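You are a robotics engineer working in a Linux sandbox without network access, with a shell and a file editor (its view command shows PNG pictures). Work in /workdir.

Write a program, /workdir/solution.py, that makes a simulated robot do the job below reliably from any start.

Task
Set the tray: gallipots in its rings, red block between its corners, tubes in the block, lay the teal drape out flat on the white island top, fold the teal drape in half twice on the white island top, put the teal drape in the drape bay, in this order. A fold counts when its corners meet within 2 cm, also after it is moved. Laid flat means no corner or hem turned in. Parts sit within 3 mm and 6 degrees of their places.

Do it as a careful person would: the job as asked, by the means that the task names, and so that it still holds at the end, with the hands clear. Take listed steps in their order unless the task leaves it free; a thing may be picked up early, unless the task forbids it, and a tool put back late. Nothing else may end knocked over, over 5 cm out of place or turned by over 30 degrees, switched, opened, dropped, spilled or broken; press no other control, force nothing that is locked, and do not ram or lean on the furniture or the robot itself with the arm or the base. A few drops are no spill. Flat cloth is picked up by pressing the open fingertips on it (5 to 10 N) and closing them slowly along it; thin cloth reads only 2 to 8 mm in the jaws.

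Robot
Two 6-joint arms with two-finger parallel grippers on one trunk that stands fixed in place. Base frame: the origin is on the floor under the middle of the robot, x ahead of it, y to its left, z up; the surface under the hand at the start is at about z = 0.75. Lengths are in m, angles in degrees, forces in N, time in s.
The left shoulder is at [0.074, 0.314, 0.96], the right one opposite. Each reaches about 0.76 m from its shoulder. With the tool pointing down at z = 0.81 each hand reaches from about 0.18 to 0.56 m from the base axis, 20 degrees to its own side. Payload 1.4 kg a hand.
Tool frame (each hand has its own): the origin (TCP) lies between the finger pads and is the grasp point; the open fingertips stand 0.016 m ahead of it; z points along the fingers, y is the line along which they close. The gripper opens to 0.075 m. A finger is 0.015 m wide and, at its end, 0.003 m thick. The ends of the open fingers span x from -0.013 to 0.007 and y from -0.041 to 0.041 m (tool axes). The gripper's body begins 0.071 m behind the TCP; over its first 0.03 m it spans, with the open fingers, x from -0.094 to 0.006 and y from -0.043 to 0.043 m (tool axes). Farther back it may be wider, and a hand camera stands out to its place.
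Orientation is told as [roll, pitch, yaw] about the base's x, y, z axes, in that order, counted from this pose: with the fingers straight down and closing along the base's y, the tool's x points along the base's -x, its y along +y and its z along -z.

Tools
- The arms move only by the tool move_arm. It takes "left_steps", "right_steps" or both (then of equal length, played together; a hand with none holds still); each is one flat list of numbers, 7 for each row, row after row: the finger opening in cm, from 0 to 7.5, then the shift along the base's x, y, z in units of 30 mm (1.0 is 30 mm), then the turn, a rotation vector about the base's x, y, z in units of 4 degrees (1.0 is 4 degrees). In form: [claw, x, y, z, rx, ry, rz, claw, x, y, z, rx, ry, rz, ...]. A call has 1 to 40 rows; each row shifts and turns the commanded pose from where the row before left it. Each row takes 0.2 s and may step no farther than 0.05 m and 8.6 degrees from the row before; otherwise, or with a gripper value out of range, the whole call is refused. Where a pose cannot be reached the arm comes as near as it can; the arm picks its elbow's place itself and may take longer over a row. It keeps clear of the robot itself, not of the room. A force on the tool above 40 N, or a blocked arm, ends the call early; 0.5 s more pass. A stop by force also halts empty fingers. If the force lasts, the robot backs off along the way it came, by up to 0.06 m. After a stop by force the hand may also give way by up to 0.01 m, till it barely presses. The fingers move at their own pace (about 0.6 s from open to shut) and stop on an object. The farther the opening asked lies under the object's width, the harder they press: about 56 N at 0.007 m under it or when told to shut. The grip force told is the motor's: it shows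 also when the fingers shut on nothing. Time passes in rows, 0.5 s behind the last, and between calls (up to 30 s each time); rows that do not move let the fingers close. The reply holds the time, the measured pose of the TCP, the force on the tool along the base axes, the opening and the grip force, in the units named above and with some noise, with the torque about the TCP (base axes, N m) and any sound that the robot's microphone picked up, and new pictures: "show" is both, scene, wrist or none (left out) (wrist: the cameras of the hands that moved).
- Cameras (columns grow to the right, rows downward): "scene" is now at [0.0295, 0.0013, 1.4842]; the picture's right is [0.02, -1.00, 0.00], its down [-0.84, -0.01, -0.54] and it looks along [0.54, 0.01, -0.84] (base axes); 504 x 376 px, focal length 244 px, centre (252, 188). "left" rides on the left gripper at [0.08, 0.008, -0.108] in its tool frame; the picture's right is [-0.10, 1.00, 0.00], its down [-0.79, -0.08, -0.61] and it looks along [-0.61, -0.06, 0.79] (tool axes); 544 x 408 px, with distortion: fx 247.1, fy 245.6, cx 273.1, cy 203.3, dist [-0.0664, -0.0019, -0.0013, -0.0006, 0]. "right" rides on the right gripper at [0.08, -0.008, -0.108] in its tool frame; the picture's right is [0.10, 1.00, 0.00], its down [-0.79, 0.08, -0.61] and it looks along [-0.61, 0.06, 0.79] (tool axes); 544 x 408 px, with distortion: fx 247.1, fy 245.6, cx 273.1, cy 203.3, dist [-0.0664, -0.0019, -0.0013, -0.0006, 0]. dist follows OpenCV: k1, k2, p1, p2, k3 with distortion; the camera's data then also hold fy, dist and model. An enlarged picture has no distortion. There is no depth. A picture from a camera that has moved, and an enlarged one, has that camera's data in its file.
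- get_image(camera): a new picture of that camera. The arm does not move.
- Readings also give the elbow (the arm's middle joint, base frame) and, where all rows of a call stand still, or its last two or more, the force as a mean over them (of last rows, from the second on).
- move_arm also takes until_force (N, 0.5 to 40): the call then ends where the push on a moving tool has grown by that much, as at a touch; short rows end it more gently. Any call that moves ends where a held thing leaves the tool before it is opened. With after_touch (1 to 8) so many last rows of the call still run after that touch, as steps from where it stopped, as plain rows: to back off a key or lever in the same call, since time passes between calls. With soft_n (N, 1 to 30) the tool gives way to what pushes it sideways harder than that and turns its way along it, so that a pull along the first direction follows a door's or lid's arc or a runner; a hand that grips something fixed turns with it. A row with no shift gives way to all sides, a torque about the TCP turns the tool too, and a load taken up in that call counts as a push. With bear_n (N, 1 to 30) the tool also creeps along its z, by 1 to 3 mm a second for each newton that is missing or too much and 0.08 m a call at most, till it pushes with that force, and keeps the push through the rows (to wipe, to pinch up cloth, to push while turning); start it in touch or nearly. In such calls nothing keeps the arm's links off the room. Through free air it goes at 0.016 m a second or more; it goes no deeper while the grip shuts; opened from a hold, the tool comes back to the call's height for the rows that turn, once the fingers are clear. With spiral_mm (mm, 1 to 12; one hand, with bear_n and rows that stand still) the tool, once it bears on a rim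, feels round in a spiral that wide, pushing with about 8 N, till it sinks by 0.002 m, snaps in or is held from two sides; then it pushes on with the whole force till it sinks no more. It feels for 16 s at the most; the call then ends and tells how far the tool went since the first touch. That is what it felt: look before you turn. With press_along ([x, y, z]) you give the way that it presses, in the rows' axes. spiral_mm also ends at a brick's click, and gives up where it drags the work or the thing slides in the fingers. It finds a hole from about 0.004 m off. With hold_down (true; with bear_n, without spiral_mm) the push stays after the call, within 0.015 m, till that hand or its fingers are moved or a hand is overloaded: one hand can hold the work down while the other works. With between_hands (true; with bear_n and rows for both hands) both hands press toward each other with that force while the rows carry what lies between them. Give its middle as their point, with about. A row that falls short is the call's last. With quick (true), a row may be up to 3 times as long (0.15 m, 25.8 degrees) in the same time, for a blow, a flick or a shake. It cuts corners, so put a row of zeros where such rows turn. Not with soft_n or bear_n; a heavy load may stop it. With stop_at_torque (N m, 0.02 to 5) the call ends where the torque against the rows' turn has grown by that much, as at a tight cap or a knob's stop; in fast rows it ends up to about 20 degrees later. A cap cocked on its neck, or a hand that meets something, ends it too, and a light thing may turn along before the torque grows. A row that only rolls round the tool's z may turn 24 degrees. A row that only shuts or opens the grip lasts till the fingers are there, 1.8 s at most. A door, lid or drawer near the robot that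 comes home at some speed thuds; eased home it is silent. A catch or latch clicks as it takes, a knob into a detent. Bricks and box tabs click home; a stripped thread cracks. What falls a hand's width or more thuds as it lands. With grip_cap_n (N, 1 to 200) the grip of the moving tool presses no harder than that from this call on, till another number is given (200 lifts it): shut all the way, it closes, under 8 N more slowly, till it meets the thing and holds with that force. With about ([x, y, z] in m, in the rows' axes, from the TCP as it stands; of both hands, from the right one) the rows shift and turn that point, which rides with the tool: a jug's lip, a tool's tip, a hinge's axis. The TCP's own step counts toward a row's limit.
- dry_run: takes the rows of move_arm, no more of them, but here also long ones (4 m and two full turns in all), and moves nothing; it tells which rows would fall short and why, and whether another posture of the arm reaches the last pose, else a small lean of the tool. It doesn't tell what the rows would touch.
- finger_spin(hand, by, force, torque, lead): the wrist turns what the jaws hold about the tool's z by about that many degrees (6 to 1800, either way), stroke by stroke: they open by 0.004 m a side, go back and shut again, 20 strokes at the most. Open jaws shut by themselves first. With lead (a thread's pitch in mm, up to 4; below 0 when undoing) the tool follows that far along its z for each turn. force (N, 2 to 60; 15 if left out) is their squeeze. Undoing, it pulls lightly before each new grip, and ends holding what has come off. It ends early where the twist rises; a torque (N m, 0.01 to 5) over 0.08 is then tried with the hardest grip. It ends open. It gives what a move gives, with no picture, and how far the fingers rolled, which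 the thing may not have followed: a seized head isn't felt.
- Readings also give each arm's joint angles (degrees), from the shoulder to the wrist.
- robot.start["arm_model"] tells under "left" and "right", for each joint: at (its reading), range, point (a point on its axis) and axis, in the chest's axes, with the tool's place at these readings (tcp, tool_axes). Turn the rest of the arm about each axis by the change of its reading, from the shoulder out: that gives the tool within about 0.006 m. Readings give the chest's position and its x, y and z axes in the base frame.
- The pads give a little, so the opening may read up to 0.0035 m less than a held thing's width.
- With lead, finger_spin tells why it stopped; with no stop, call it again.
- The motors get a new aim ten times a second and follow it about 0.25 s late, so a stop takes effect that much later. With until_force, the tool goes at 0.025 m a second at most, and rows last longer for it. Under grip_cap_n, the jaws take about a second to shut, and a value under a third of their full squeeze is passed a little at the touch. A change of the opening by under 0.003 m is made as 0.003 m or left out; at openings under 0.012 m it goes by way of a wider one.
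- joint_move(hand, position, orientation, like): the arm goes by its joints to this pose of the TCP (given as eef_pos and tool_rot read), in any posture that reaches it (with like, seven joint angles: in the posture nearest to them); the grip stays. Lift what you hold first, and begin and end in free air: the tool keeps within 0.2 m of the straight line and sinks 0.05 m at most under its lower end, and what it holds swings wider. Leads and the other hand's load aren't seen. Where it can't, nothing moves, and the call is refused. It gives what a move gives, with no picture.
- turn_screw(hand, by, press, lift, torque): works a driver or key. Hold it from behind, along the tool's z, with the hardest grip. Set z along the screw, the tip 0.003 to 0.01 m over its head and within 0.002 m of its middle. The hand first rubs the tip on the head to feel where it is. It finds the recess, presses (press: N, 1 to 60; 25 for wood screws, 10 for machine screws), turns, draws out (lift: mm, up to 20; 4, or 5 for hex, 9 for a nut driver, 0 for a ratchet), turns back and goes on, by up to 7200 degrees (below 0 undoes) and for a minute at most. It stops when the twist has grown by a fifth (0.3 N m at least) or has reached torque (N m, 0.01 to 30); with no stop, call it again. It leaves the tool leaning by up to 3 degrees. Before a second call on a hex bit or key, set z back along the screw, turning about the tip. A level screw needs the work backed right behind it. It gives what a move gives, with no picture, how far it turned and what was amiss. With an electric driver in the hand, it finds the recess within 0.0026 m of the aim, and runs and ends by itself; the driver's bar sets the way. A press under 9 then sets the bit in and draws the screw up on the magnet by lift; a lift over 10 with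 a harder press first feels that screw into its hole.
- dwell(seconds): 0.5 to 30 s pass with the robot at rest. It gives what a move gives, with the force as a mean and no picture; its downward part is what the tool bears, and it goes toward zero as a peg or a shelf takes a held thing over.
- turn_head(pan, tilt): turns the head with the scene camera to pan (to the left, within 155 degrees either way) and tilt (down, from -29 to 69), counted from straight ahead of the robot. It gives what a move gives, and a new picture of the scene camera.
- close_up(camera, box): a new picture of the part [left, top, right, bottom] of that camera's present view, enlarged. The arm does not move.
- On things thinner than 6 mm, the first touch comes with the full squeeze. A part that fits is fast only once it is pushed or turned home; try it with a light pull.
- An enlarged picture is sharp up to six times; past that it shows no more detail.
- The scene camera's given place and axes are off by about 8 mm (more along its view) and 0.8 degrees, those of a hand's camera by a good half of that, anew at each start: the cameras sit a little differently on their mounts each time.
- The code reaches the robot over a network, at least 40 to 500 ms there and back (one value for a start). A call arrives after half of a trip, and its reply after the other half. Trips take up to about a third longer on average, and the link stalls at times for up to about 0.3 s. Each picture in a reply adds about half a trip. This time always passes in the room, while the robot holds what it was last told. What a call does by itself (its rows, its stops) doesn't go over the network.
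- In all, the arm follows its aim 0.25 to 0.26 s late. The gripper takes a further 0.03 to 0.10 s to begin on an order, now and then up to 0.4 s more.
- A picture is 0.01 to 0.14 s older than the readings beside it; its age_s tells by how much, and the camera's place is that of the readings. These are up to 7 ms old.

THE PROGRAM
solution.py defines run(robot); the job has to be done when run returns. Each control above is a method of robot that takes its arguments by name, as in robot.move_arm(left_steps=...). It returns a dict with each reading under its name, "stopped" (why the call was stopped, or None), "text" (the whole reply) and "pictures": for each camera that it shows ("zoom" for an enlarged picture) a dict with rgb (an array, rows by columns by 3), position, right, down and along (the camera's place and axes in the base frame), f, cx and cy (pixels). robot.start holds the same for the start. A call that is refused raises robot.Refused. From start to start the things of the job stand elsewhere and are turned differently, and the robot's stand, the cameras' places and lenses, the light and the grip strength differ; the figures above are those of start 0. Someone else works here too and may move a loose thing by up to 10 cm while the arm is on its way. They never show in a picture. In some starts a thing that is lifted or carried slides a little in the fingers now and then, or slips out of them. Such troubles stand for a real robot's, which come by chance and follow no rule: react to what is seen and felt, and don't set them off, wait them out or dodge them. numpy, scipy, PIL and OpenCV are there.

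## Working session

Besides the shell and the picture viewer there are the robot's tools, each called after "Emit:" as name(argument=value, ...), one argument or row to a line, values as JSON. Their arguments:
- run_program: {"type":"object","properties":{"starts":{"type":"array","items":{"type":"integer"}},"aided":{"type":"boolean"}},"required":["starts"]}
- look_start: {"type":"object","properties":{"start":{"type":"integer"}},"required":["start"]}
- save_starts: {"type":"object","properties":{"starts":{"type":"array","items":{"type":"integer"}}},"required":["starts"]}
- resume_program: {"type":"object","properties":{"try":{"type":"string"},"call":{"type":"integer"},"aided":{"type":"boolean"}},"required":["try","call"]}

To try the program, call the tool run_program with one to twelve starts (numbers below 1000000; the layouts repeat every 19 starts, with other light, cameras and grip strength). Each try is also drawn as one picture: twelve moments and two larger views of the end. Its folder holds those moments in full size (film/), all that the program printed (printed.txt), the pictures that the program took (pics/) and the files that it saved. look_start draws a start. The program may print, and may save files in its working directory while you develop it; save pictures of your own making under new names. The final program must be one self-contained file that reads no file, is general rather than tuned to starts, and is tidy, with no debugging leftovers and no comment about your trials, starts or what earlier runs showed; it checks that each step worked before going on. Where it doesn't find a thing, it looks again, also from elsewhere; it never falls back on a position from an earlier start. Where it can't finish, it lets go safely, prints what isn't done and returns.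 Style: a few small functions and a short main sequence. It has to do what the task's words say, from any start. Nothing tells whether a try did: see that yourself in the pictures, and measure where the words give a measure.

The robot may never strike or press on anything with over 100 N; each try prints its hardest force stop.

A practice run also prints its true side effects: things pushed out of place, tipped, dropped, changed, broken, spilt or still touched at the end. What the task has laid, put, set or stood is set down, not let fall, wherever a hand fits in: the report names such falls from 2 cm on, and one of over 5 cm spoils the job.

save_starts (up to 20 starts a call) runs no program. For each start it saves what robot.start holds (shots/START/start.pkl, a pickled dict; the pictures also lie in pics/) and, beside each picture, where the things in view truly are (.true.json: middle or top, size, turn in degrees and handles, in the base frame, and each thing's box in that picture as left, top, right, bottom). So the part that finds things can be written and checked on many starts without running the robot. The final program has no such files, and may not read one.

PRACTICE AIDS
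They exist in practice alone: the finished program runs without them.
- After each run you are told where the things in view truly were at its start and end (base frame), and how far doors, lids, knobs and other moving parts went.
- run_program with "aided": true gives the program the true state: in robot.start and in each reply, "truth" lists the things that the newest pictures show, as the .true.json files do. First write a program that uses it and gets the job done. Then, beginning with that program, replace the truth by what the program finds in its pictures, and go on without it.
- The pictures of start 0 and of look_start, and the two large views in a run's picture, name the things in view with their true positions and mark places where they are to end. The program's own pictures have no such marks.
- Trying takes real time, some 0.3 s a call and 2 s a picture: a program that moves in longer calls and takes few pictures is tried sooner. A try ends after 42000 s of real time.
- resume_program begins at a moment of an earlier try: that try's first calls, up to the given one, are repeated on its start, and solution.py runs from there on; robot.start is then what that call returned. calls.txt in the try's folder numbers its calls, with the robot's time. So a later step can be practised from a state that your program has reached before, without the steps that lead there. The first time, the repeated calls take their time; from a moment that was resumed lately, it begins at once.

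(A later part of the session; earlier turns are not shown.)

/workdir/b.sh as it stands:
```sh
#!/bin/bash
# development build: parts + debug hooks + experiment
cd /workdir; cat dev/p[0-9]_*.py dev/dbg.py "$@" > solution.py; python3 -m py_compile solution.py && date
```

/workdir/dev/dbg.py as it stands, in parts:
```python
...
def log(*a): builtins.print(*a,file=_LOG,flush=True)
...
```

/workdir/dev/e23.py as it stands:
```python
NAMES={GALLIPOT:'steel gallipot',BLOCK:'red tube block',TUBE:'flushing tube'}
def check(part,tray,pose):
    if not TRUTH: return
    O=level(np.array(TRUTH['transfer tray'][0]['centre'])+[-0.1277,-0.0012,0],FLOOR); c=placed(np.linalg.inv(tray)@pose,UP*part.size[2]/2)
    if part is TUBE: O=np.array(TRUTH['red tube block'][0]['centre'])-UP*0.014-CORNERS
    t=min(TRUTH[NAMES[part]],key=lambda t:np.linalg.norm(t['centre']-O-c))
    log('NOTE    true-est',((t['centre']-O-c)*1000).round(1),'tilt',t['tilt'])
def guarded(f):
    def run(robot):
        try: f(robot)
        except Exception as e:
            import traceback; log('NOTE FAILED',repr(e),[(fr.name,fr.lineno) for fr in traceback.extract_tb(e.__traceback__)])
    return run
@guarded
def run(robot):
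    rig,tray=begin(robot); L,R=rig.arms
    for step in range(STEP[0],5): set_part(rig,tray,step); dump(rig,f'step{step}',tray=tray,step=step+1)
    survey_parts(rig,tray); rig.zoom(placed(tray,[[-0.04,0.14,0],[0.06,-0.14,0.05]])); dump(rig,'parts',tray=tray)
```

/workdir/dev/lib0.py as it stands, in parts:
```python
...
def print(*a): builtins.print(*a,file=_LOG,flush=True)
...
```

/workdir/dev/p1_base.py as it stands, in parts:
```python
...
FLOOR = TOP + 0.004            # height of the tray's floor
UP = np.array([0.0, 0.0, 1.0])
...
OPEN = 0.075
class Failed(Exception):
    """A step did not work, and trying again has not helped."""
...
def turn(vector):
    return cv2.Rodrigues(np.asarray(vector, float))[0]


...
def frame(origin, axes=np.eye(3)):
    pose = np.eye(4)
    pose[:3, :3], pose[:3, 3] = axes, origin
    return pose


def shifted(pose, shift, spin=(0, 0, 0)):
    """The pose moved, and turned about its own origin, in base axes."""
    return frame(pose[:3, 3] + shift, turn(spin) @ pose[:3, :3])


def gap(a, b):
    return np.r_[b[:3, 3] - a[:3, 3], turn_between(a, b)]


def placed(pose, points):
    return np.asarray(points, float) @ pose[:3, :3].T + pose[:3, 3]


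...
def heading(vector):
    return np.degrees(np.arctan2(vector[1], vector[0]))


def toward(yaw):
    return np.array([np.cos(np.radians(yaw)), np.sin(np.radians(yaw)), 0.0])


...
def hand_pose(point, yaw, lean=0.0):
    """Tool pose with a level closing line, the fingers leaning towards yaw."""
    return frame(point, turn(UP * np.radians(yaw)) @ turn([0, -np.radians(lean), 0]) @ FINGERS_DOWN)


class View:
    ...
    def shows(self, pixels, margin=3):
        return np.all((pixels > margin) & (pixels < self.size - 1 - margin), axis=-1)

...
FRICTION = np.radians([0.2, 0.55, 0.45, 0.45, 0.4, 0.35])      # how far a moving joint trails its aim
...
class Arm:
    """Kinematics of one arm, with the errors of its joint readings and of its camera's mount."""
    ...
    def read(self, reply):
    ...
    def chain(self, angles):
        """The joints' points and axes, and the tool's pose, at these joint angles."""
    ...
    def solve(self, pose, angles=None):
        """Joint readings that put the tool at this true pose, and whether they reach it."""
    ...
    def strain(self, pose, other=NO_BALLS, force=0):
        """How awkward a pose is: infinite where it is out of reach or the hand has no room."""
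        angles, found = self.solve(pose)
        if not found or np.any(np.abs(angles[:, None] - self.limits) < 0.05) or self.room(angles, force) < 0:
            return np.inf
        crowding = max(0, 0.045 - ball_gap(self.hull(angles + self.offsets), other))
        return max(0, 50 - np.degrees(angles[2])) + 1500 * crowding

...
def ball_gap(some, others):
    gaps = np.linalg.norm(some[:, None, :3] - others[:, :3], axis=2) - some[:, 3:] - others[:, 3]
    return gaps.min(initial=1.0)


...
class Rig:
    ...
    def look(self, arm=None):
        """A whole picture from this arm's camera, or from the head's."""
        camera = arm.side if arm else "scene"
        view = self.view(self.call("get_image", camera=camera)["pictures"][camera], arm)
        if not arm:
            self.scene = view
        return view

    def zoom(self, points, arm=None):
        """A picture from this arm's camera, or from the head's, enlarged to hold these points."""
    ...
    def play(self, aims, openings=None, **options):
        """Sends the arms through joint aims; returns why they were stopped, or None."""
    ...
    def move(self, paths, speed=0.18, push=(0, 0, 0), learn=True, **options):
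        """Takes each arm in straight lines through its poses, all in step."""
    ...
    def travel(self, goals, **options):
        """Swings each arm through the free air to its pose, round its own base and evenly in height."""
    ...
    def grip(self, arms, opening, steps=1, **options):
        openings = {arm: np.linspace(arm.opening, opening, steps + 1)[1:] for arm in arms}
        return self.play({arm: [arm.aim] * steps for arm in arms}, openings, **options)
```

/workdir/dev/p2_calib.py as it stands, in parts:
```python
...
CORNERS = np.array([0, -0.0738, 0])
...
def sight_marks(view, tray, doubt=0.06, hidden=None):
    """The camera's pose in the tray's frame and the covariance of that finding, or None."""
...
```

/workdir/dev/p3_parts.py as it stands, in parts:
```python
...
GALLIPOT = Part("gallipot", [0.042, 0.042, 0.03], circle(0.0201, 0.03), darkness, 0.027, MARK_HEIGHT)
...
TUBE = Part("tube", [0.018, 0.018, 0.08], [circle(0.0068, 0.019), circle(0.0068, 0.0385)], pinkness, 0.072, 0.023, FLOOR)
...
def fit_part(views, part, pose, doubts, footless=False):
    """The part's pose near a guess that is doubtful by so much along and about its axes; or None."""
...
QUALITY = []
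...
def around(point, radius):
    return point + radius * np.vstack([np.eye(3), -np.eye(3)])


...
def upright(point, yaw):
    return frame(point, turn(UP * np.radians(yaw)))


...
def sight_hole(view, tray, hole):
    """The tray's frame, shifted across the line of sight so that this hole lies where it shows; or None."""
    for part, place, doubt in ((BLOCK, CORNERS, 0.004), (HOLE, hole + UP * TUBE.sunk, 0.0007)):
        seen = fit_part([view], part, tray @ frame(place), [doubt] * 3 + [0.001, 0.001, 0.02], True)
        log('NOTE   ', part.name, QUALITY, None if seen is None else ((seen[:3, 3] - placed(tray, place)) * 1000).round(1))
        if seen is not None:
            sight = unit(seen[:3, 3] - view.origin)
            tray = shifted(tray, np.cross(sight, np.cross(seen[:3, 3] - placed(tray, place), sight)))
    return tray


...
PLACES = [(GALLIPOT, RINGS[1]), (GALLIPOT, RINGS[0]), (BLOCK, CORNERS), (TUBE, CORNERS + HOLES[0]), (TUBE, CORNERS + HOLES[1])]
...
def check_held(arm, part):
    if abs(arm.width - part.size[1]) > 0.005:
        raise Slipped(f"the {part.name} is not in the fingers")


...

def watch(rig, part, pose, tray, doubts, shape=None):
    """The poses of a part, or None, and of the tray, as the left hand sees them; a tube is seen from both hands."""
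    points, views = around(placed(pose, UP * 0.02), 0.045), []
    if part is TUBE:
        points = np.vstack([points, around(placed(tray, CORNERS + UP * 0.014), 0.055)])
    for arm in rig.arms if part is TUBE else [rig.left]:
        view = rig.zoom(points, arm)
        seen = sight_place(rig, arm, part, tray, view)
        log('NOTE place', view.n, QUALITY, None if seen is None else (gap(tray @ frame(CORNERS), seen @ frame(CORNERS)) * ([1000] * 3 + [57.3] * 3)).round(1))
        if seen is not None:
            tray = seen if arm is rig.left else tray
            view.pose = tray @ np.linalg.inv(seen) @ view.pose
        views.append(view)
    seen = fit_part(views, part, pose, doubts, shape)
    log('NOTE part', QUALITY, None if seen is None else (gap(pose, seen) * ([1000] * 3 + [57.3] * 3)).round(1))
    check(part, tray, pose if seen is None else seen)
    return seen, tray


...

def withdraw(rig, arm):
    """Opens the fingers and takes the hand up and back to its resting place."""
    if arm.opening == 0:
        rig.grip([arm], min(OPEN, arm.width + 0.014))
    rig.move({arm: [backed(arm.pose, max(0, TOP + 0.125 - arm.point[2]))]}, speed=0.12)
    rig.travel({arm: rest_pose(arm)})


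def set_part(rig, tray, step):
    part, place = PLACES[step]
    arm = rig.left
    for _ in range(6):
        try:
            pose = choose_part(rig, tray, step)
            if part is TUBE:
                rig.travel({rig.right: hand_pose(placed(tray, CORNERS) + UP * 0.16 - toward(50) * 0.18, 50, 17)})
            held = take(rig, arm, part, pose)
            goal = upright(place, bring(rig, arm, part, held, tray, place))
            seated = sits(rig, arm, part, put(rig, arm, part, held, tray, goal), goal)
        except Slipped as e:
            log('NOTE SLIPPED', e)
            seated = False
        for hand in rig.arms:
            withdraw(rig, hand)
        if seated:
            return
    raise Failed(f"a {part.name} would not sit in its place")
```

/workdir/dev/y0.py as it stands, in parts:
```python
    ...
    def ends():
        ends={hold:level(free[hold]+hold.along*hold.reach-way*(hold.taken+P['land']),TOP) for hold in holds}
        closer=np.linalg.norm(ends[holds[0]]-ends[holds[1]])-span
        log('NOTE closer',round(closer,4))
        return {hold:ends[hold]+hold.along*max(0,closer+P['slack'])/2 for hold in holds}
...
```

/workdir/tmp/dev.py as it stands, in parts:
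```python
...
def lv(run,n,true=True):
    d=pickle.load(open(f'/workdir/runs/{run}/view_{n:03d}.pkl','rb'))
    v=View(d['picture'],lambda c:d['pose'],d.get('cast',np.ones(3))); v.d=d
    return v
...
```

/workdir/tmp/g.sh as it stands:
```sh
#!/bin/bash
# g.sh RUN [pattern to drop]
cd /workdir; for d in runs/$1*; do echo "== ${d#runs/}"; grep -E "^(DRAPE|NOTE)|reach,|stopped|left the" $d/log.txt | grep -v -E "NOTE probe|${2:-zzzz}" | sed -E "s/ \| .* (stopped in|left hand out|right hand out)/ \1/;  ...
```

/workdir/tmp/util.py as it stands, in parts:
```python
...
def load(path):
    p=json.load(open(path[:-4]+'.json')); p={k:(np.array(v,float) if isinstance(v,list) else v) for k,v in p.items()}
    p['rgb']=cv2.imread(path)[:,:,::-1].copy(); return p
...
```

View /workdir/tmp/m.png

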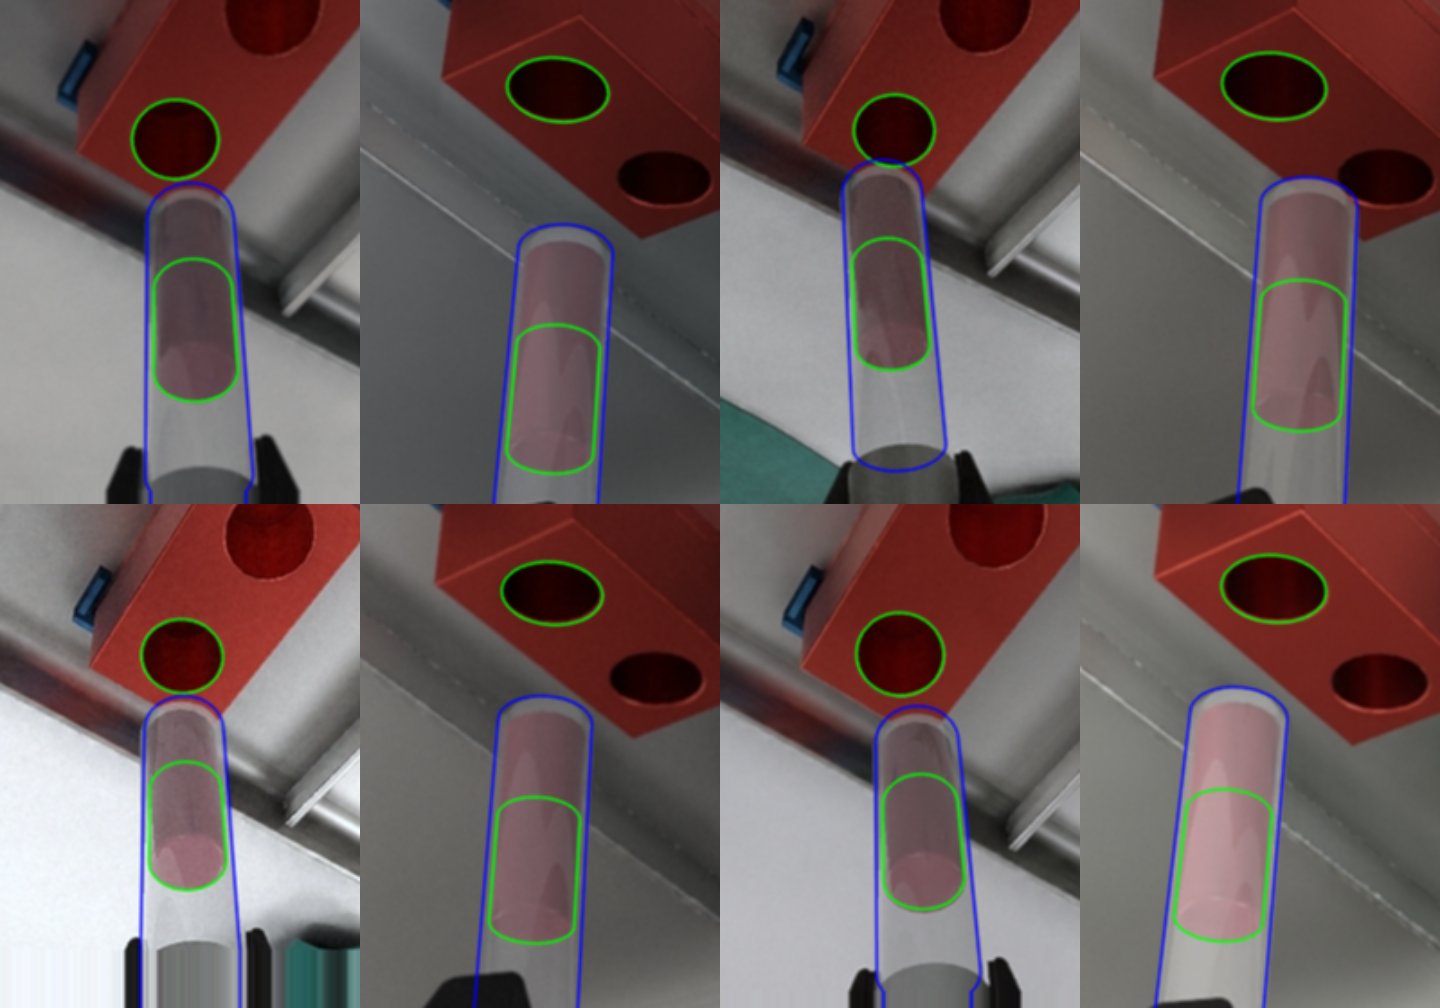

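```bash
cd /workdir && python3 - <<'EOF'
s=open('dev/p3_parts.py').read()
s=s.replace('''this hole lies where it shows; or None."""''','''this hole lies where it shows."""''')
s=s.replace("""        log('NOTE   ', part.name, QUALITY, None if seen is None else ((seen[:3, 3] - placed(tray, place)) * 1000).round(1))\n""","")
a=s.index('def watch('); b=s.index('def withdraw(')
s=s[:a]+'''def watch(rig, part, pose, tray, goal, doubts):
    """The poses of a part, or None, and of the tray, as the two hands see them."""
    points, views = np.vstack([around(placed(at, UP * 0.02), 0.055) for at in (pose, tray @ goal)]), []
    for arm in rig.arms:
        view = rig.zoom(points, arm)
        if part is TUBE:
            seen = sight_hole(view, tray, goal[:3, 3])
        else:
            whole = rig.look(arm)
            marks = sight_marks(whole, tray, 0.01)
            seen = whole.pose @ np.linalg.inv(marks[0]) if marks else tray
        log('NOTE place', view.n, (gap(tray @ goal, seen @ goal) * 1000).round(1)[:3])
        tray = seen if arm is rig.left else tray
        view.pose = tray @ np.linalg.inv(seen) @ view.pose
        views.append(view)
    for some in (views, views[:1], views[1:]):
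        seen = fit_part(some, part, pose, doubts, True)
        log('NOTE part', QUALITY, None if seen is None else (gap(pose, seen) * ([1000] * 3 + [57.3] * 3)).round(1))
        if seen is not None:
            break
    check(part, tray, pose if seen is None else seen)
    return seen, tray


def levers_of(arm, point):
    """How a point that rides with the hand moves as base, shoulder and elbow turn."""
    joints, axes, _ = arm.chain(arm.angles + arm.offsets)
    return np.cross(axes, point - joints)[:3].T


def line_up(rig, arm, foot, mouth, play):
    """Sets base and elbow so that the shoulder alone takes a point in the hand to a mouth just below it.

    Slow joints go in jerks, so this is done by trial; returns the number of trials.
    """
    way = np.sign(arm.way[:3])
    for count in range(80):
        point = placed(arm.pose, foot)
        levers, above = levers_of(arm, point), point[2] - mouth[2]
        short = np.linalg.solve(levers, mouth - point)
        aside = np.linalg.norm(levers - np.outer(levers[:, 1], levers[2] / levers[2, 1]), axis=0)
        step = np.clip(short * 0.7, -0.006, 0.006) * (np.abs(short) * aside > play)
        step[1] = (np.sign(0.011 - above) + np.sign(0.002 - above)) * 0.0006 / levers[2, 1]
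        log('creep', (1000 * (point - mouth)).round(1), (short * aside * 1000).round(1), np.degrees(arm.aim - arm.angles).round(2))
        if not (step.any() or way.any()) or arm.width < 0.005:
            break
        rig.play({arm: [arm.aim + np.r_[step + (np.sign(step) - way) * FRICTION[:3] / 2, 0, 0, 0]]})
        way, arm.way = np.sign(step), np.zeros(6)
    log('NOTE creep', count, (1000 * (point - mouth)).round(1))
    return count


def sink(rig, arm, foot, ends):
    """Takes a point in the hand through these places with the wrist at rest; returns how far it fell short."""
    point, aim, aims = placed(arm.pose, foot), arm.aim, []
    levers = levers_of(arm, point)
    for run in np.diff([point, *ends], axis=0):
        count = 1 + int(np.linalg.norm(run) / 0.004)
        step = np.r_[np.linalg.solve(levers, run) / count, 0, 0, 0]
        way = np.sign(step) * (np.abs(step) > 0.002)
        aim, arm.way = aim + (way - arm.way) * FRICTION / 2, way
        aims += [aim + step * (index + 1) for index in range(count)]
        aim = aims[-1]
    rig.play({arm: aims})
    log('NOTE sink', (1000 * (placed(arm.pose, foot) - ends[-1])).round(1))
    return (placed(arm.pose, foot) - ends[-1])[2]


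def put(rig, arm, part, held, tray, goal):
    """Lowers the held part into its place, looking at both on the way; begins anew if it catches on the rim."""
    for _ in range(8):
        for looks in range(6):
            seen, tray = watch(rig, part, arm.pose @ held, tray, goal, [0.004, 0.002, 0.004, 0.02, 0.06, 0.02])
            held = held if seen is None else np.linalg.inv(arm.pose) @ seen
            mouth, foot = placed(tray @ goal, UP * part.sunk), held[:3, 3]
            arc = levers_of(arm, mouth)[:, 1] / levers_of(arm, mouth)[2, 1]
            if not looks:
                over = upright(mouth + arc * 0.013, heading((tray @ goal)[:3, 0]))
                rig.move({arm: [over @ np.linalg.inv(held)]}, speed=0.05)
            trials = line_up(rig, arm, foot, mouth, 0.0004 + 0.0001 * looks if part is TUBE and looks else 0.001)
            check_held(arm, part)
            if looks and (not trials or part is not TUBE):
                break
        point, depth = placed(arm.pose, foot), min(part.sunk, 0.008)
        if sink(rig, arm, foot, [point - arc * (point[2] - mouth[2] + 0.0015), mouth - UP * depth]) < depth / 2:
            sink(rig, arm, foot, [mouth - UP * (part.sunk - 0.001)])
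            return tray
        rig.move({arm: [shifted(arm.pose, UP * 0.022)]}, speed=0.05, learn=False)
    raise Failed(f"the {part.name} does not go into its place")


def sits(rig, arm, part, tray, goal):
    """Lets go of the part, and tells whether it stands upright in its place."""
    rig.grip([arm], min(OPEN, part.size[1] + 0.012))
    rig.move({arm: [shifted(arm.pose, UP * 0.035)]}, speed=0.05, learn=False)
    pose, tray = watch(rig, part, tray @ goal, tray, goal, [0.004, 0.004, 0.003, 0.1, 0.1, 0.1])
    if pose is None:
        return False
    off = gap(tray @ goal @ frame(UP * part.size[2] / 2), pose @ frame(UP * part.size[2] / 2))
    log('NOTE sits', (off * ([1000] * 3 + [57.3] * 3)).round(1))
    return np.linalg.norm(off[:3]) < 0.005 and np.linalg.norm(off[3:]) < (0.2 if part is TUBE else 0.1)


'''+s[b:]
s=s.replace('''            if part is TUBE:
                rig.travel({rig.right: hand_pose(placed(tray, CORNERS) + UP * 0.16 - toward(50) * 0.18, 50, 17)})
''','''            rig.travel({rig.right: hand_pose(placed(tray, place) + UP * 0.16 - toward(55) * 0.19, 55, 17)})
''')
s=s.replace("from both hands","")
open('dev/p3_parts.py','w').write(s)
EOF
cat > tmp/k1.py <<'EOF'
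exec(open('/workdir/tmp/dev.py').read())
st=pickle.load(open('shots/0/start.pkl','rb')); L,R=Arm('left',st),Arm('right',st)
for x,y in ((.428,.08),(.428,.23),(.478,.13),(.478,.23)):
  for (part,place),spins in zip(PLACES[:3],((0,-25,-50),(0,-25,-50),(0,))):
    p=np.array([x-0.128,y,FLOOR])+place; s=f'{x} {y} {part.name[:4]}'
    for yaw,d in ((55,.19),(70,.2),(90,.2)):
        pose=hand_pose(p+UP*0.16-toward(yaw)*d,yaw,17); a,ok=R.solve(pose)
        s+=f' | {R.strain(pose):.0f} pole {np.min(np.hypot(*R.hull(a)[:,:2].T)-R.hull(a)[:,3])*1000:.0f} gaps'
        for spin in spins:
            hull=np.vstack([L.hull(L.solve(hand_pose(p+[0,0,z],spin,lean))[0]) for lean in (0,25) for z in (0.03,0.1)])
            s+=f' {ball_gap(R.hull(a),hull)*1000:.0f}'
    print(s)
EOF
python3 tmp/k1.py
```

```text
0.428 0.08 gall | 0 pole 136 gaps 65 78 68 | 0 pole 184 gaps 78 85 66 | 0 pole 226 gaps 80 72 52
0.428 0.08 gall | 0 pole 123 gaps 62 75 61 | 0 pole 163 gaps 82 85 66 | 0 pole 202 gaps 86 75 58
0.428 0.08 red  | 0 pole 178 gaps 63 | 0 pole 228 gaps 73 | 0 pole 243 gaps 74
0.428 0.23 gall | 0 pole 103 gaps 53 55 43 | 0 pole 138 gaps 82 75 61 | 0 pole 169 gaps 90 73 57
0.428 0.23 gall | 0 pole 94 gaps 27 24 23 | 0 pole 122 gaps 70 57 46 | 0 pole 144 gaps 88 71 55
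0.428 0.23 red  | 0 pole 129 gaps 63 | 0 pole 168 gaps 81 | 0 pole 206 gaps 85
0.478 0.13 gall | 0 pole 163 gaps 63 75 60 | 0 pole 196 gaps 85 85 66 | 0 pole 210 gaps 87 77 59
0.478 0.13 gall | 0 pole 142 gaps 56 58 46 | 0 pole 173 gaps 86 80 64 | 0 pole 189 gaps 90 75 60
0.478 0.13 red  | 0 pole 198 gaps 66 | 0 pole 232 gaps 80 | 0 pole 234 gaps 80
0.478 0.23 gall | 0 pole 134 gaps 53 50 37 | 0 pole 162 gaps 83 75 60 | 0 pole 180 gaps 90 74 59
0.478 0.23 gall | 1 pole 109 gaps 36 30 19 | 0 pole 134 gaps 70 57 47 | 14 pole 162 gaps 90 73 57
0.478 0.23 red  | 0 pole 161 gaps 62 | 0 pole 194 gaps 85 | 0 pole 208 gaps 88
```

```bash
cd /workdir && python3 - <<'EOF'
s=open('dev/p3_parts.py').read()
s=s.replace("toward(55) * 0.19, 55, 17)","toward(yaw) * 0.19, yaw, 17)").replace("    arm = rig.left\n    for _ in range(6):","    arm, yaw = rig.left, 70 if part is GALLIPOT else 50\n    for _ in range(6):")
open('dev/p3_parts.py','w').write(s)
EOF
cat > tmp/h.sh <<'EOF'
#!/bin/bash
cd /workdir; tmp/g.sh $1 | grep -E "^==|creep|sink|sits|SLIP|FAIL|width|stopped|left the|None" | sed -E 's/^creep ([0-9]+) [^ ]+ [^ ]+ ([^ ]+) /c\1@\2/; s/^width ([^ ]*) lean ([0-9]*).*/w\1 L\2/; s/^sink/S/' | awk '{printf "%s|", $0} /sits|==|FAIL/{print ""}' | cut -c1-${2:-400}
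EOF
chmod +x tmp/h.sh; ./b.sh dev/d0.py dev/e23.py
```

```text
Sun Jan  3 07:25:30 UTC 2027
```

Emit:
run_program(
  starts=[3,9,12,14],
  aided=true,
)

```text
start 3: the program ran to its end; ended at 400 s after 226 calls; force stops 0; side effects: none; picture: runs/056_start3/film.png
truly, at the start (base frame, m): steel gallipot middle [0.314, 0.423, 0.765], turned 122.0 degrees; steel gallipot middle [0.399, 0.449, 0.765], turned -63.0 degrees; red tube block middle [0.531, 0.421, 0.764], turned -99.0 degrees; flushing tube middle [0.629, 0.447, 0.794], turned -86.0 degrees; flushing tube middle [0.673, 0.45, 0.794], turned -86.0 degrees; teal drape middle [0.429, -0.178, 0.756], its own corners [[0.363, -0.015, 0.751], [0.259, -0.352, 0.751], [0.479, -0.318, 0.751], [0.58, 0.004, 0.751]], 47% lying open; white island top top [0.525, -0.115, 0.75], turned -90.0 degrees; drape bay top [0.536, 0.23, 0.754], turned -90.0 degrees; transfer tray middle [0.478, 0.23, 0.76], turned -90.0 degrees; island labels drawer middle [0.41, 0.165, 0.617], slid to 0.0 (shut 0.0, open 0.361)
truly, at the end (base frame, m): steel gallipot middle [0.349, 0.247, 0.769], turned 97.0 degrees; steel gallipot middle [0.35, 0.317, 0.769], turned -87.0 degrees; red tube block middle [0.351, 0.154, 0.768], turned -90.0 degrees; flushing tube middle [0.351, 0.138, 0.799], turned -147.0 degrees; flushing tube middle [0.351, 0.17, 0.799], turned -146.0 degrees; teal drape middle [0.429, -0.178, 0.756], its own corners [[0.363, -0.015, 0.751], [0.259, -0.352, 0.751], [0.479, -0.318, 0.751], [0.58, 0.004, 0.751]], 47% lying open; white island top top [0.525, -0.115, 0.75], turned -90.0 degrees; drape bay top [0.536, 0.23, 0.754], turned -90.0 degrees; yellow carry incubator lid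 middle [0.379, -0.855, 0.913], turned to -0.0 degrees (shut 0.0, open 95.0); yellow carry incubator middle [0.39, -0.855, 0.838], turned 90.0 degrees; island denuding drawer middle [0.41, -0.445, 0.617], slid to 0.0 (shut 0.0, open 0.361); transfer tray middle [0.478, 0.23, 0.76], turned -90.0 degrees; yellow carry incubator latch middle [0.497, -0.855, 0.933], turned to 0.0 degrees (shut 0.0, open 90.0)
truly, parts that move: island labels drawer slides from 0 (shut) to 361 (open) mm: 0 at the start, 0 to 0 on the way, 0 at the end; yellow carry incubator lid turns from 0 (shut) to 95 (open) degrees: -0 at the start, -0 to -0 on the way, -0 at the end; island denuding drawer slides from 0 (shut) to 361 (open) mm: 0 at the start, 0 to 0 on the way, 0 at the end; island tissue drawer slides from 0 (shut) to 361 (open) mm: 0 at the start, 0 to 0 on the way, 0 at the end; yellow carry incubator latch turns from 0 (shut) to 90 (open) degrees: 0 at the start, 0 to 0 on the way, 0 at the end

start 9: the program ran to its end; ended at 305 s after 237 calls; force stops 0; side effects: none; picture: runs/056_start9/film.png
truly, at the start (base frame, m): steel gallipot middle [0.295, 0.306, 0.765], turned -78.0 degrees; steel gallipot middle [0.361, 0.283, 0.765], turned -91.0 degrees; red tube block middle [0.435, 0.279, 0.764], turned -99.0 degrees; flushing tube middle [0.529, 0.255, 0.794], turned -75.0 degrees; flushing tube middle [0.571, 0.266, 0.794], turned -75.0 degrees; teal drape middle [0.462, -0.344, 0.756], its own corners [[0.314, -0.248, 0.751], [0.423, -0.584, 0.751], [0.583, -0.43, 0.751], [0.482, -0.108, 0.751]], 48% lying open; white island top top [0.475, -0.265, 0.75], turned -90.0 degrees; drape bay top [0.486, 0.08, 0.754], turned -90.0 degrees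; transfer tray middle [0.428, 0.08, 0.76], turned -90.0 degrees; island labels drawer middle [0.36, 0.015, 0.617], slid to 0.0 (shut 0.0, open 0.361); white tube stand middle [0.55, 0.261, 0.763], turned -75.0 degrees
truly, at the end (base frame, m): steel gallipot middle [0.3, 0.168, 0.77], turned -78.0 degrees; steel gallipot middle [0.299, 0.098, 0.769], turned -88.0 degrees; red tube block middle [0.3, 0.006, 0.768], turned -90.0 degrees; flushing tube middle [0.3, -0.01, 0.799], turned -123.0 degrees; flushing tube middle [0.3, 0.022, 0.799], turned -122.0 degrees; teal drape middle [0.462, -0.344, 0.756], its own corners [[0.314, -0.248, 0.751], [0.423, -0.584, 0.751], [0.583, -0.43, 0.751], [0.482, -0.108, 0.751]], 48% lying open; white island top top [0.475, -0.265, 0.75], turned -90.0 degrees; drape bay top [0.486, 0.08, 0.754], turned -90.0 degrees; island denuding drawer middle [0.36, -0.595, 0.617], slid to 0.0 (shut 0.0, open 0.361)
truly, parts that move: island labels drawer slides from 0 (shut) to 361 (open) mm: 0 at the start, 0 to 0 on the way, 0 at the end; island denuding drawer slides from 0 (shut) to 361 (open) mm: 0 at the start, 0 to 0 on the way, 0 at the end; island tissue drawer slides from 0 (shut) to 361 (open) mm: 0 at the start, 0 to 0 on the way, 0 at the end

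start 12: the program ran to its end; ended at 325 s after 256 calls; force stops 0; side effects: none; picture: runs/056_start12/film.png
truly, at the start (base frame, m): steel gallipot middle [0.283, 0.428, 0.765], turned 62.0 degrees; steel gallipot middle [0.395, 0.436, 0.765], turned -93.0 degrees; red tube block middle [0.462, 0.448, 0.764], turned -90.0 degrees; flushing tube middle [0.583, 0.406, 0.794], turned -89.0 degrees; flushing tube middle [0.627, 0.407, 0.794], turned -89.0 degrees; teal drape middle [0.436, -0.18, 0.756], its own corners [[0.328, -0.041, 0.751], [0.319, -0.394, 0.751], [0.522, -0.301, 0.751], [0.532, 0.036, 0.751]], 48% lying open; white island top top [0.475, -0.115, 0.75], turned -90.0 degrees; drape bay top [0.486, 0.23, 0.754], turned -90.0 degrees; transfer tray middle [0.428, 0.23, 0.76], turned -90.0 degrees; island labels drawer middle [0.36, 0.165, 0.617], slid to 0.0 (shut 0.0, open 0.361)
truly, at the end (base frame, m): steel gallipot middle [0.299, 0.248, 0.769], turned 30.0 degrees; steel gallipot middle [0.3, 0.317, 0.769], turned -115.0 degrees; red tube block middle [0.3, 0.155, 0.768], turned -90.0 degrees; flushing tube middle [0.3, 0.139, 0.799], turned -147.0 degrees; flushing tube middle [0.3, 0.171, 0.799], turned -146.0 degrees; teal drape middle [0.436, -0.18, 0.756], its own corners [[0.328, -0.041, 0.751], [0.319, -0.394, 0.751], [0.522, -0.301, 0.751], [0.532, 0.036, 0.751]], 48% lying open; white island top top [0.475, -0.115, 0.75], turned -90.0 degrees; drape bay top [0.486, 0.23, 0.754], turned -90.0 degrees; yellow carry incubator lid middle [0.329, -0.855, 0.913], turned to -0.0 degrees (shut 0.0, open 95.0); yellow carry incubator middle [0.34, -0.855, 0.838], turned 90.0 degrees; island denuding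 drawer middle [0.36, -0.445, 0.617], slid to 0.0 (shut 0.0, open 0.361); transfer tray middle [0.428, 0.23, 0.76], turned -90.0 degrees; yellow carry incubator latch middle [0.447, -0.855, 0.933], turned to 0.0 degrees (shut 0.0, open 90.0)
truly, parts that move: island labels drawer slides from 0 (shut) to 361 (open) mm: 0 at the start, 0 to 0 on the way, 0 at the end; yellow carry incubator lid turns from 0 (shut) to 95 (open) degrees: -0 at the start, -0 to -0 on the way, -0 at the end; island denuding drawer slides from 0 (shut) to 361 (open) mm: 0 at the start, 0 to 0 on the way, 0 at the end; yellow carry incubator latch turns from 0 (shut) to 90 (open) degrees: 0 at the start, 0 to 0 on the way, 0 at the end; island tissue drawer slides from 0 (shut) to 361 (open) mm: 0 at the start, 0 to 0 on the way, 0 at the end; island fourth cable flap turns from 0 (shut) to 95 (open) degrees: -0 at the start, -0 to -0 on the way, -0 at the end

start 14: the program ran to its end; ended at 644 s after 445 calls; force stops 0; side effects: none; picture: runs/056_start14/film.png
truly, at the start (base frame, m): steel gallipot middle [0.297, 0.261, 0.765], turned -72.0 degrees; steel gallipot middle [0.381, 0.255, 0.765], turned 105.0 degrees; red tube block middle [0.491, 0.275, 0.764], turned -83.0 degrees; flushing tube middle [0.564, 0.294, 0.794], turned -93.0 degrees; flushing tube middle [0.608, 0.292, 0.794], turned -93.0 degrees; teal drape middle [0.379, -0.332, 0.756], its own corners [[0.26, -0.202, 0.751], [0.279, -0.554, 0.751], [0.473, -0.445, 0.751], [0.458, -0.109, 0.751]], 47% lying open; white island top top [0.475, -0.265, 0.75], turned -90.0 degrees; drape bay top [0.486, 0.08, 0.754], turned -90.0 degrees; transfer tray middle [0.428, 0.08, 0.76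], turned -90.0 degrees; island labels drawer middle [0.36, 0.015, 0.617], slid to 0.0 (shut 0.0, open 0.361); white tube stand middle [0.586, 0.293, 0.763], turned -93.0 degrees
truly, at the end (base frame, m): steel gallipot middle [0.3, 0.097, 0.769], turned -66.0 degrees; steel gallipot middle [0.295, 0.168, 0.775], turned -81.0 degrees; red tube block middle [0.301, 0.006, 0.768], turned -90.0 degrees; flushing tube middle [0.299, -0.012, 0.799], turned -146.0 degrees; flushing tube middle [0.301, 0.022, 0.799], turned -143.0 degrees; teal drape middle [0.379, -0.332, 0.756], its own corners [[0.26, -0.202, 0.751], [0.279, -0.554, 0.751], [0.473, -0.445, 0.751], [0.458, -0.109, 0.751]], 47% lying open; white island top top [0.475, -0.265, 0.75], turned -90.0 degrees; drape bay top [0.486, 0.08, 0.754], turned -90.0 degrees; island denuding drawer middle [0.36, -0.595, 0.617], slid to 0.0 (shut 0.0, open 0.361)
truly, parts that move: island labels drawer slides from 0 (shut) to 361 (open) mm: 0 at the start, 0 to 0 on the way, 0 at the end; island denuding drawer slides from 0 (shut) to 361 (open) mm: 0 at the start, 0 to 0 on the way, 0 at the end
```

```bash
cd /workdir; tmp/h.sh 056
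```

```text
== 056_start12|
w.0409 L|part 31 -22 None|c5@10.1|part 11 -26 None|c3@7.4|S -2. .9 1.5 |S -1.1 -.1 -.7 |sits -1.5 -.2 .1 1.1 1.5 .2 |
w.0406 L|c6@7.9|part 19 -1 None|c6@5.9|S -1. -.6 .9 |S .5 .3 0. |sits -.1 .2 -0. .9 1. -.1 |
w.0597 L|part 31 -16 None|c3@9.8|c2@9.3|S 2.4 -.3 6.6 |c5@9.4|part 20 16 None|c3@9.8|S .5 -.4 3.4 |c4@9.5|c4@10.7|S -1.1 .8 1.7 |S -1. .4 .7 |sits .7 -.1 -3.2 -1.7 .8 -1. |
w.0168 L20|c5@9.6|c0@10.7|S -1.8 .9 -1.6 |S -1.3 1.6 0. |sits .3 .3 1. 3.9 2.6 -.6 |
w.0172 L30|c5@7.5|c3@8.1|c0@7.9|S -2.1 .6 -1.9 |S -1.3 .5 2. |sits .2 .3 .5 -2.6 -2.7 -2. |
== 056_start14|
w.0403 L|part 15 -9 None|c5@8.2|part 16 -10 None|c0@6.2|S -1.8 1. -.1 |S -.3 -0. .1 |sits -.2 -.4 -.3 .9 1.4 -.9 |
w.0406 L|#72 move_arm t=132.9 stopped in row 5 left hand : the held thing left the tool|SLIPPED the gallipot is not in the fingers|w.0406 L|part 19 -20 None|c6@10.2|part 15 -18 None|c0@9.6|S -2.8 1.7 -.9 |S -2. .6 -1.1 |part 21 -4 None|sits -.6 -.8 -1.8 -1.8 4.7 -.1 |
w.0598 L|c11@7.|part 21 -26 None|c6@10.1|S -1.5 .8 .8 |S 1.3 -.6 1.7 |sits 4.7 -2.6 -6.2 -.3 .2 0. |
w.0598 L|part 20 -19 None|c2@9.6|part -26 20 None|c0@9.4|S .4 -.3 1.2 |S .5 -.3 .4 |sits 4.3 -2.5 -5.8 -.4 -0. -.5 |
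w.0598 L|part 32 None|c5@10.3|part -6 15 None|c6@10.3|S -1.7 1.3 1.3 |S -1.5 1.3 .3 |sits 2.6 -1.3 -5.8 -.2 -.5 -.3 |
w.0598 L|c5@8.9|c0@7.6|S -.7 1.2 1.5 |S -.1 .7 .4 |sits 1.6 -2.4 -2.4 0. 11.1 -1.3 |
w.0598 L|part 17 -19 None|c4@10.1|part 21 -8 None|c2@9.7|S -.7 .7 3.1 |part 22 None|c2@9.5|part 36 None|c2@9.9|S .7 -.2 7.5 |part 25 None|c10@10.5|part 23 -10 None|c2@9.2|S -.6 1.2 1.1 |S -.6 1.1 .1 |part -7 16 None|sits .6 1.1 .7 -.4 .7 -.2 |
w.017 L15|c5@8.8|c4@7.7|c0@7.6|S -.1 .8 1.3 |S -.7 .8 -.5 |sits -.3 .2 1. 4. 1.5 -1.2 |
w.017 L25|c4@10.|c0@11.|S -.2 .5 -.6 |S -.9 -.1 -0. |sits -.3 -0. .6 3.5 1.4 -.2 |
== 056_start3|
w.0409 L|part 20 -14 None|c2@10.8|part 31 -1 None|c5@8.7|S -1. 1.4 1.3 |S -1.6 .1 .3 |sits -1.2 -.3 .2 1.4 .5 -0. |
w.0409 L|part 37 -10 None|c5@7.6|c4@5.9|S -2.6 -.7 .9 |S -1.5 -.4 -.3 |sits -.6 -1. 0. .5 1.2 -.4 |
w.0598 L5|c4@6.9|part 38 23 None|c3@7.5|S -.2 -.3 1. |S -0. -.3 .2 |part -5 14 None|sits 0. -.1 .3 -.3 -.1 -.8 |
w.017 L30|c10@8.1|c3@8.8|c0@8.8|S -1.5 .2 -.9 |S -.8 .3 .2 |sits .2 0. .7 3.5 3.2 -.4 |
w.017 L40|c5@3.4|c0@4.6|S -1. .2 -.5 |S -.2 -.1 1.9 |sits .5 -.3 .4 -2.6 -3. -2.1 |
== 056_start9|
w.0409 L|part 25 -23 None|c6@9.2|part 24 -18 None|c0@7.6|S -.7 .4 -.1 |S -.2 .1 -.7 |sits -1.2 .3 .2 1.1 1. 2.2 |
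w.0399 L|part 41 -7 None|c3@10.3|c8@8.2|S -2.4 1.2 1.8 |S -2.2 1. .4 |sits -.5 .4 1.2 2.4 2.9 1.2 |
w.0598 L|c3@9.|part 31 -24 None|c2@8.5|S -.9 .3 .5 |S -.8 .9 -.5 |part -1 29 None|sits -.7 1.2 .7 -.3 .1 -.4 |
w.017 L15|c4@10.|c4@9.3|c0@9.3|S -1.4 1.1 -1.5 |S -1.5 1.8 .2 |sits -.3 -.1 1.2 4. 2.1 .2 |
w.0168 L20|c2@8.8|c6@8.|c7@7.9|c2@7.9|c0@8.1|S -.8 .4 -.3 |S -.8 1. .7 |sits -.1 .3 .8 3.1 1.8 .6 |
```

```bash
cd /workdir && tmp/g.sh 056_start14 | grep -E "place|true-est|sits" | sed -E 's/place //' | awk '{printf "%s|", $0} /true-est|sits/{print ""}' | sed -n 5,24p
```

```text
91 -3.5 2.6 -1.2 |93 3.2 -2.6 -1.8 | true-est -5.8 -.1 8.1 tilt 176|
102 1. -.5 .7 |104 2.8 -1.5 -2.5 | true-est -6.7 .2 7.4 tilt 178|
110 -0. .3 .5 |112 2.3 -1.9 -2.5 | true-est -4.6 .6 7.8 tilt 179|
sits -.6 -.8 -1.8 -1.8 4.7 -.1 |
130 -.2 .5 -1. |132 0. 0. 0. | true-est -2.7 1.5 4.9 tilt 2|
146 .2 .1 .6 |148 0. 0. 0. | true-est -.8 .5 .5 tilt 2|
160 .1 .4 .1 |162 0. 0. 0. | true-est -4. 1.6 6.2 tilt 0|
sits 4.7 -2.6 -6.2 -.3 .2 0. |
182 -.1 -.6 -.2 |184 0. 0. 0. | true-est -.5 -.4 .4 tilt 0|
189 -0. .7 -.5 |191 0. 0. 0. | true-est -.4 -.2 -.4 tilt 1|
197 -0. .6 .3 |199 0. 0. 0. | true-est -3.6 1.5 5.8 tilt 0|
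sits 4.3 -2.5 -5.8 -.4 -0. -.5 |
219 1. .3 -0. |221 0. 0. 0. | true-est -.6 .3 .4 tilt 0|
229 -1. 0. -.7 |231 0. 0. 0. | true-est -.5 -.4 .5 tilt 3|
243 -.3 0. .7 |245 0. 0. 0. | true-est -3.9 1.3 5.7 tilt 0|
sits 2.6 -1.3 -5.8 -.2 -.5 -.3 |
265 -.1 .1 -1.1 |267 0. 0. 0. | true-est -3.1 1.3 4.7 tilt 0|
275 -.7 .7 .4 |277 0. 0. 0. | true-est -4.4 2.2 5.4 tilt 1|
283 0. 0. 0. |285 0. 0. 0. | true-est -4.9 1.4 5.4 tilt 12|
sits 1.6 -2.4 -2.4 0. 11.1 -1.3 |
```

```bash
cd /workdir && sed -n '/^#69 /,/^#77 /p' runs/056_start14/log.txt | cut -c1-330; python3 - <<'EOF'
exec(open('/workdir/tmp/dev.py').read())
for n in views('056_start14'):
    if 62<n<95:
        d=lv('056_start14',n).d; print(n,d['side'],[(t['centre'],t['tilt']) for t in d['truth']['steel gallipot']])
EOF
grep -h "left the tool" runs/05[0-5]*/log.txt | cut -c1-330
```

```text
#69 close_up t=None {'camera': 'left', 'box': [165, 104, 394, 275]}
NOTE see gallipot 69 [33] [369.5 268.5 750.3]
#70 move_arm t=128.1 | l n=1 at [0.3706 0.2678 0.7772] err [ 0.4 -1.  -0.2][ 0.1 -0.2  0.3 -0.5 -0.1  0.1] F[ 2.4 -0.8  0.5] w=0.0406 g=19.4 {'grip_cap_n': 20}
NOTE width 0.0406 lean 0.0 J3 111.0
#71 move_arm t=129.9 | l n=5 at [0.3666 0.2687 0.815 ] err [-2.8  0.2 -4.3][-0.1  0.4  0.7 -0.6 -0.2 -0.1] F[-0.7  0.6 -2.3] w=0.0406 g=19.7 
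#72 move_arm t=132.9 | l n=6 at [0.3135 0.1976 0.8233] err [18.8 23.8 -1.6][-4.8  1.6 -1.9  0.3  0.2 -6.5] F[-2.2  0.3 -0.6] w=0.0038 g=0.1  stopped in row 5 (left hand): the held thing left the tool; the commanded pose is now the measured one
NOTE SLIPPED the gallipot is not in the fingers
#73 move_arm t=134.1 | l n=1 at [0.3132 0.1975 0.8234] err [18.5 23.7 -1.5][-4.8  1.6 -1.9  0.3  0.2 -6.6] F[-0.2 -0.2  0.7] w=0.0179 g=0.1 
#74 move_arm t=135.5 | l n=3 at [0.3131 0.1973 0.8767] err [ 0.1 -0.2  1.6][ 0.1  0.2 -0.6  0.8  0.1 -0. ] F[ 0.3  0.8 -2. ] w=0.0179 g=0.0 
#75 move_arm t=138.8 | l n=12 at [0.1695 0.5293 0.9412] err [-0.5 -0.8  1.1][ 0.2 -0.4  0.2  0.   0.5  0.4] F[ 0.6 -1.5 -1.2] w=0.0179 g=0.0 
#76 move_arm t=139.8 | r n=1 at [ 0.2296 -0.0055  0.9117] err [ 0.3 -0.2 -0. ][-0. -0.  0. -0.  0. -0.] F[ 0.4 -0.3  0.1] w=0.0749 g=0.1 
#77 move_arm t=145.1 | r n=22 at [ 0.1738 -0.5298  0.945 ] err [3.8 0.3 5. ][ 0.8 -0.1 -1.1  0.9  0.2  0.9] F[ 3.2 -2.3  0.6] w=0.0749 g=0.0 
65 left [([0.3, 0.097, 0.769], 0), ([0.381, 0.255, 0.765], 0)]
67 left [([0.3, 0.097, 0.769], 0), ([0.381, 0.255, 0.765], 0)]
69 left [([0.3, 0.097, 0.769], 0), ([0.381, 0.255, 0.765], 0)]
78 None [([0.3, 0.097, 0.769], 0), ([0.312, 0.297, 0.765], 180)]
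79 None [([0.3, 0.097, 0.769], 0), ([0.312, 0.297, 0.765], 180)]
82 left [([0.3, 0.097, 0.769], 0), ([0.312, 0.297, 0.765], 180)]
84 left [([0.3, 0.097, 0.769], 0), ([0.312, 0.297, 0.765], 180)]
87 left [([0.3, 0.097, 0.769], 0), ([0.312, 0.297, 0.765], 180)]
91 left [([0.3, 0.097, 0.769], 0), ([0.297, 0.164, 0.816], 176)]
92 left [([0.3, 0.097, 0.769], 0), ([0.297, 0.164, 0.816], 176)]
93 right [([0.3, 0.097, 0.769], 0), ([0.297, 0.164, 0.816], 176)]
94 right [([0.3, 0.097, 0.769], 0), ([0.297, 0.164, 0.816], 176)]
#31 move_arm t=58.5 | l n=2 at [0.3007 0.3151 0.8781] err [ 0.5 -0.5  0.4][ 0.2  0.1 -0.2  0.1  0.1 -0. ] F[-1.6  0.8 -2. ] w=0.0246 g=0.0  heard: thud stopped in row 2 (left hand): the held thing left the tool; the commanded pose is now the measured one
```

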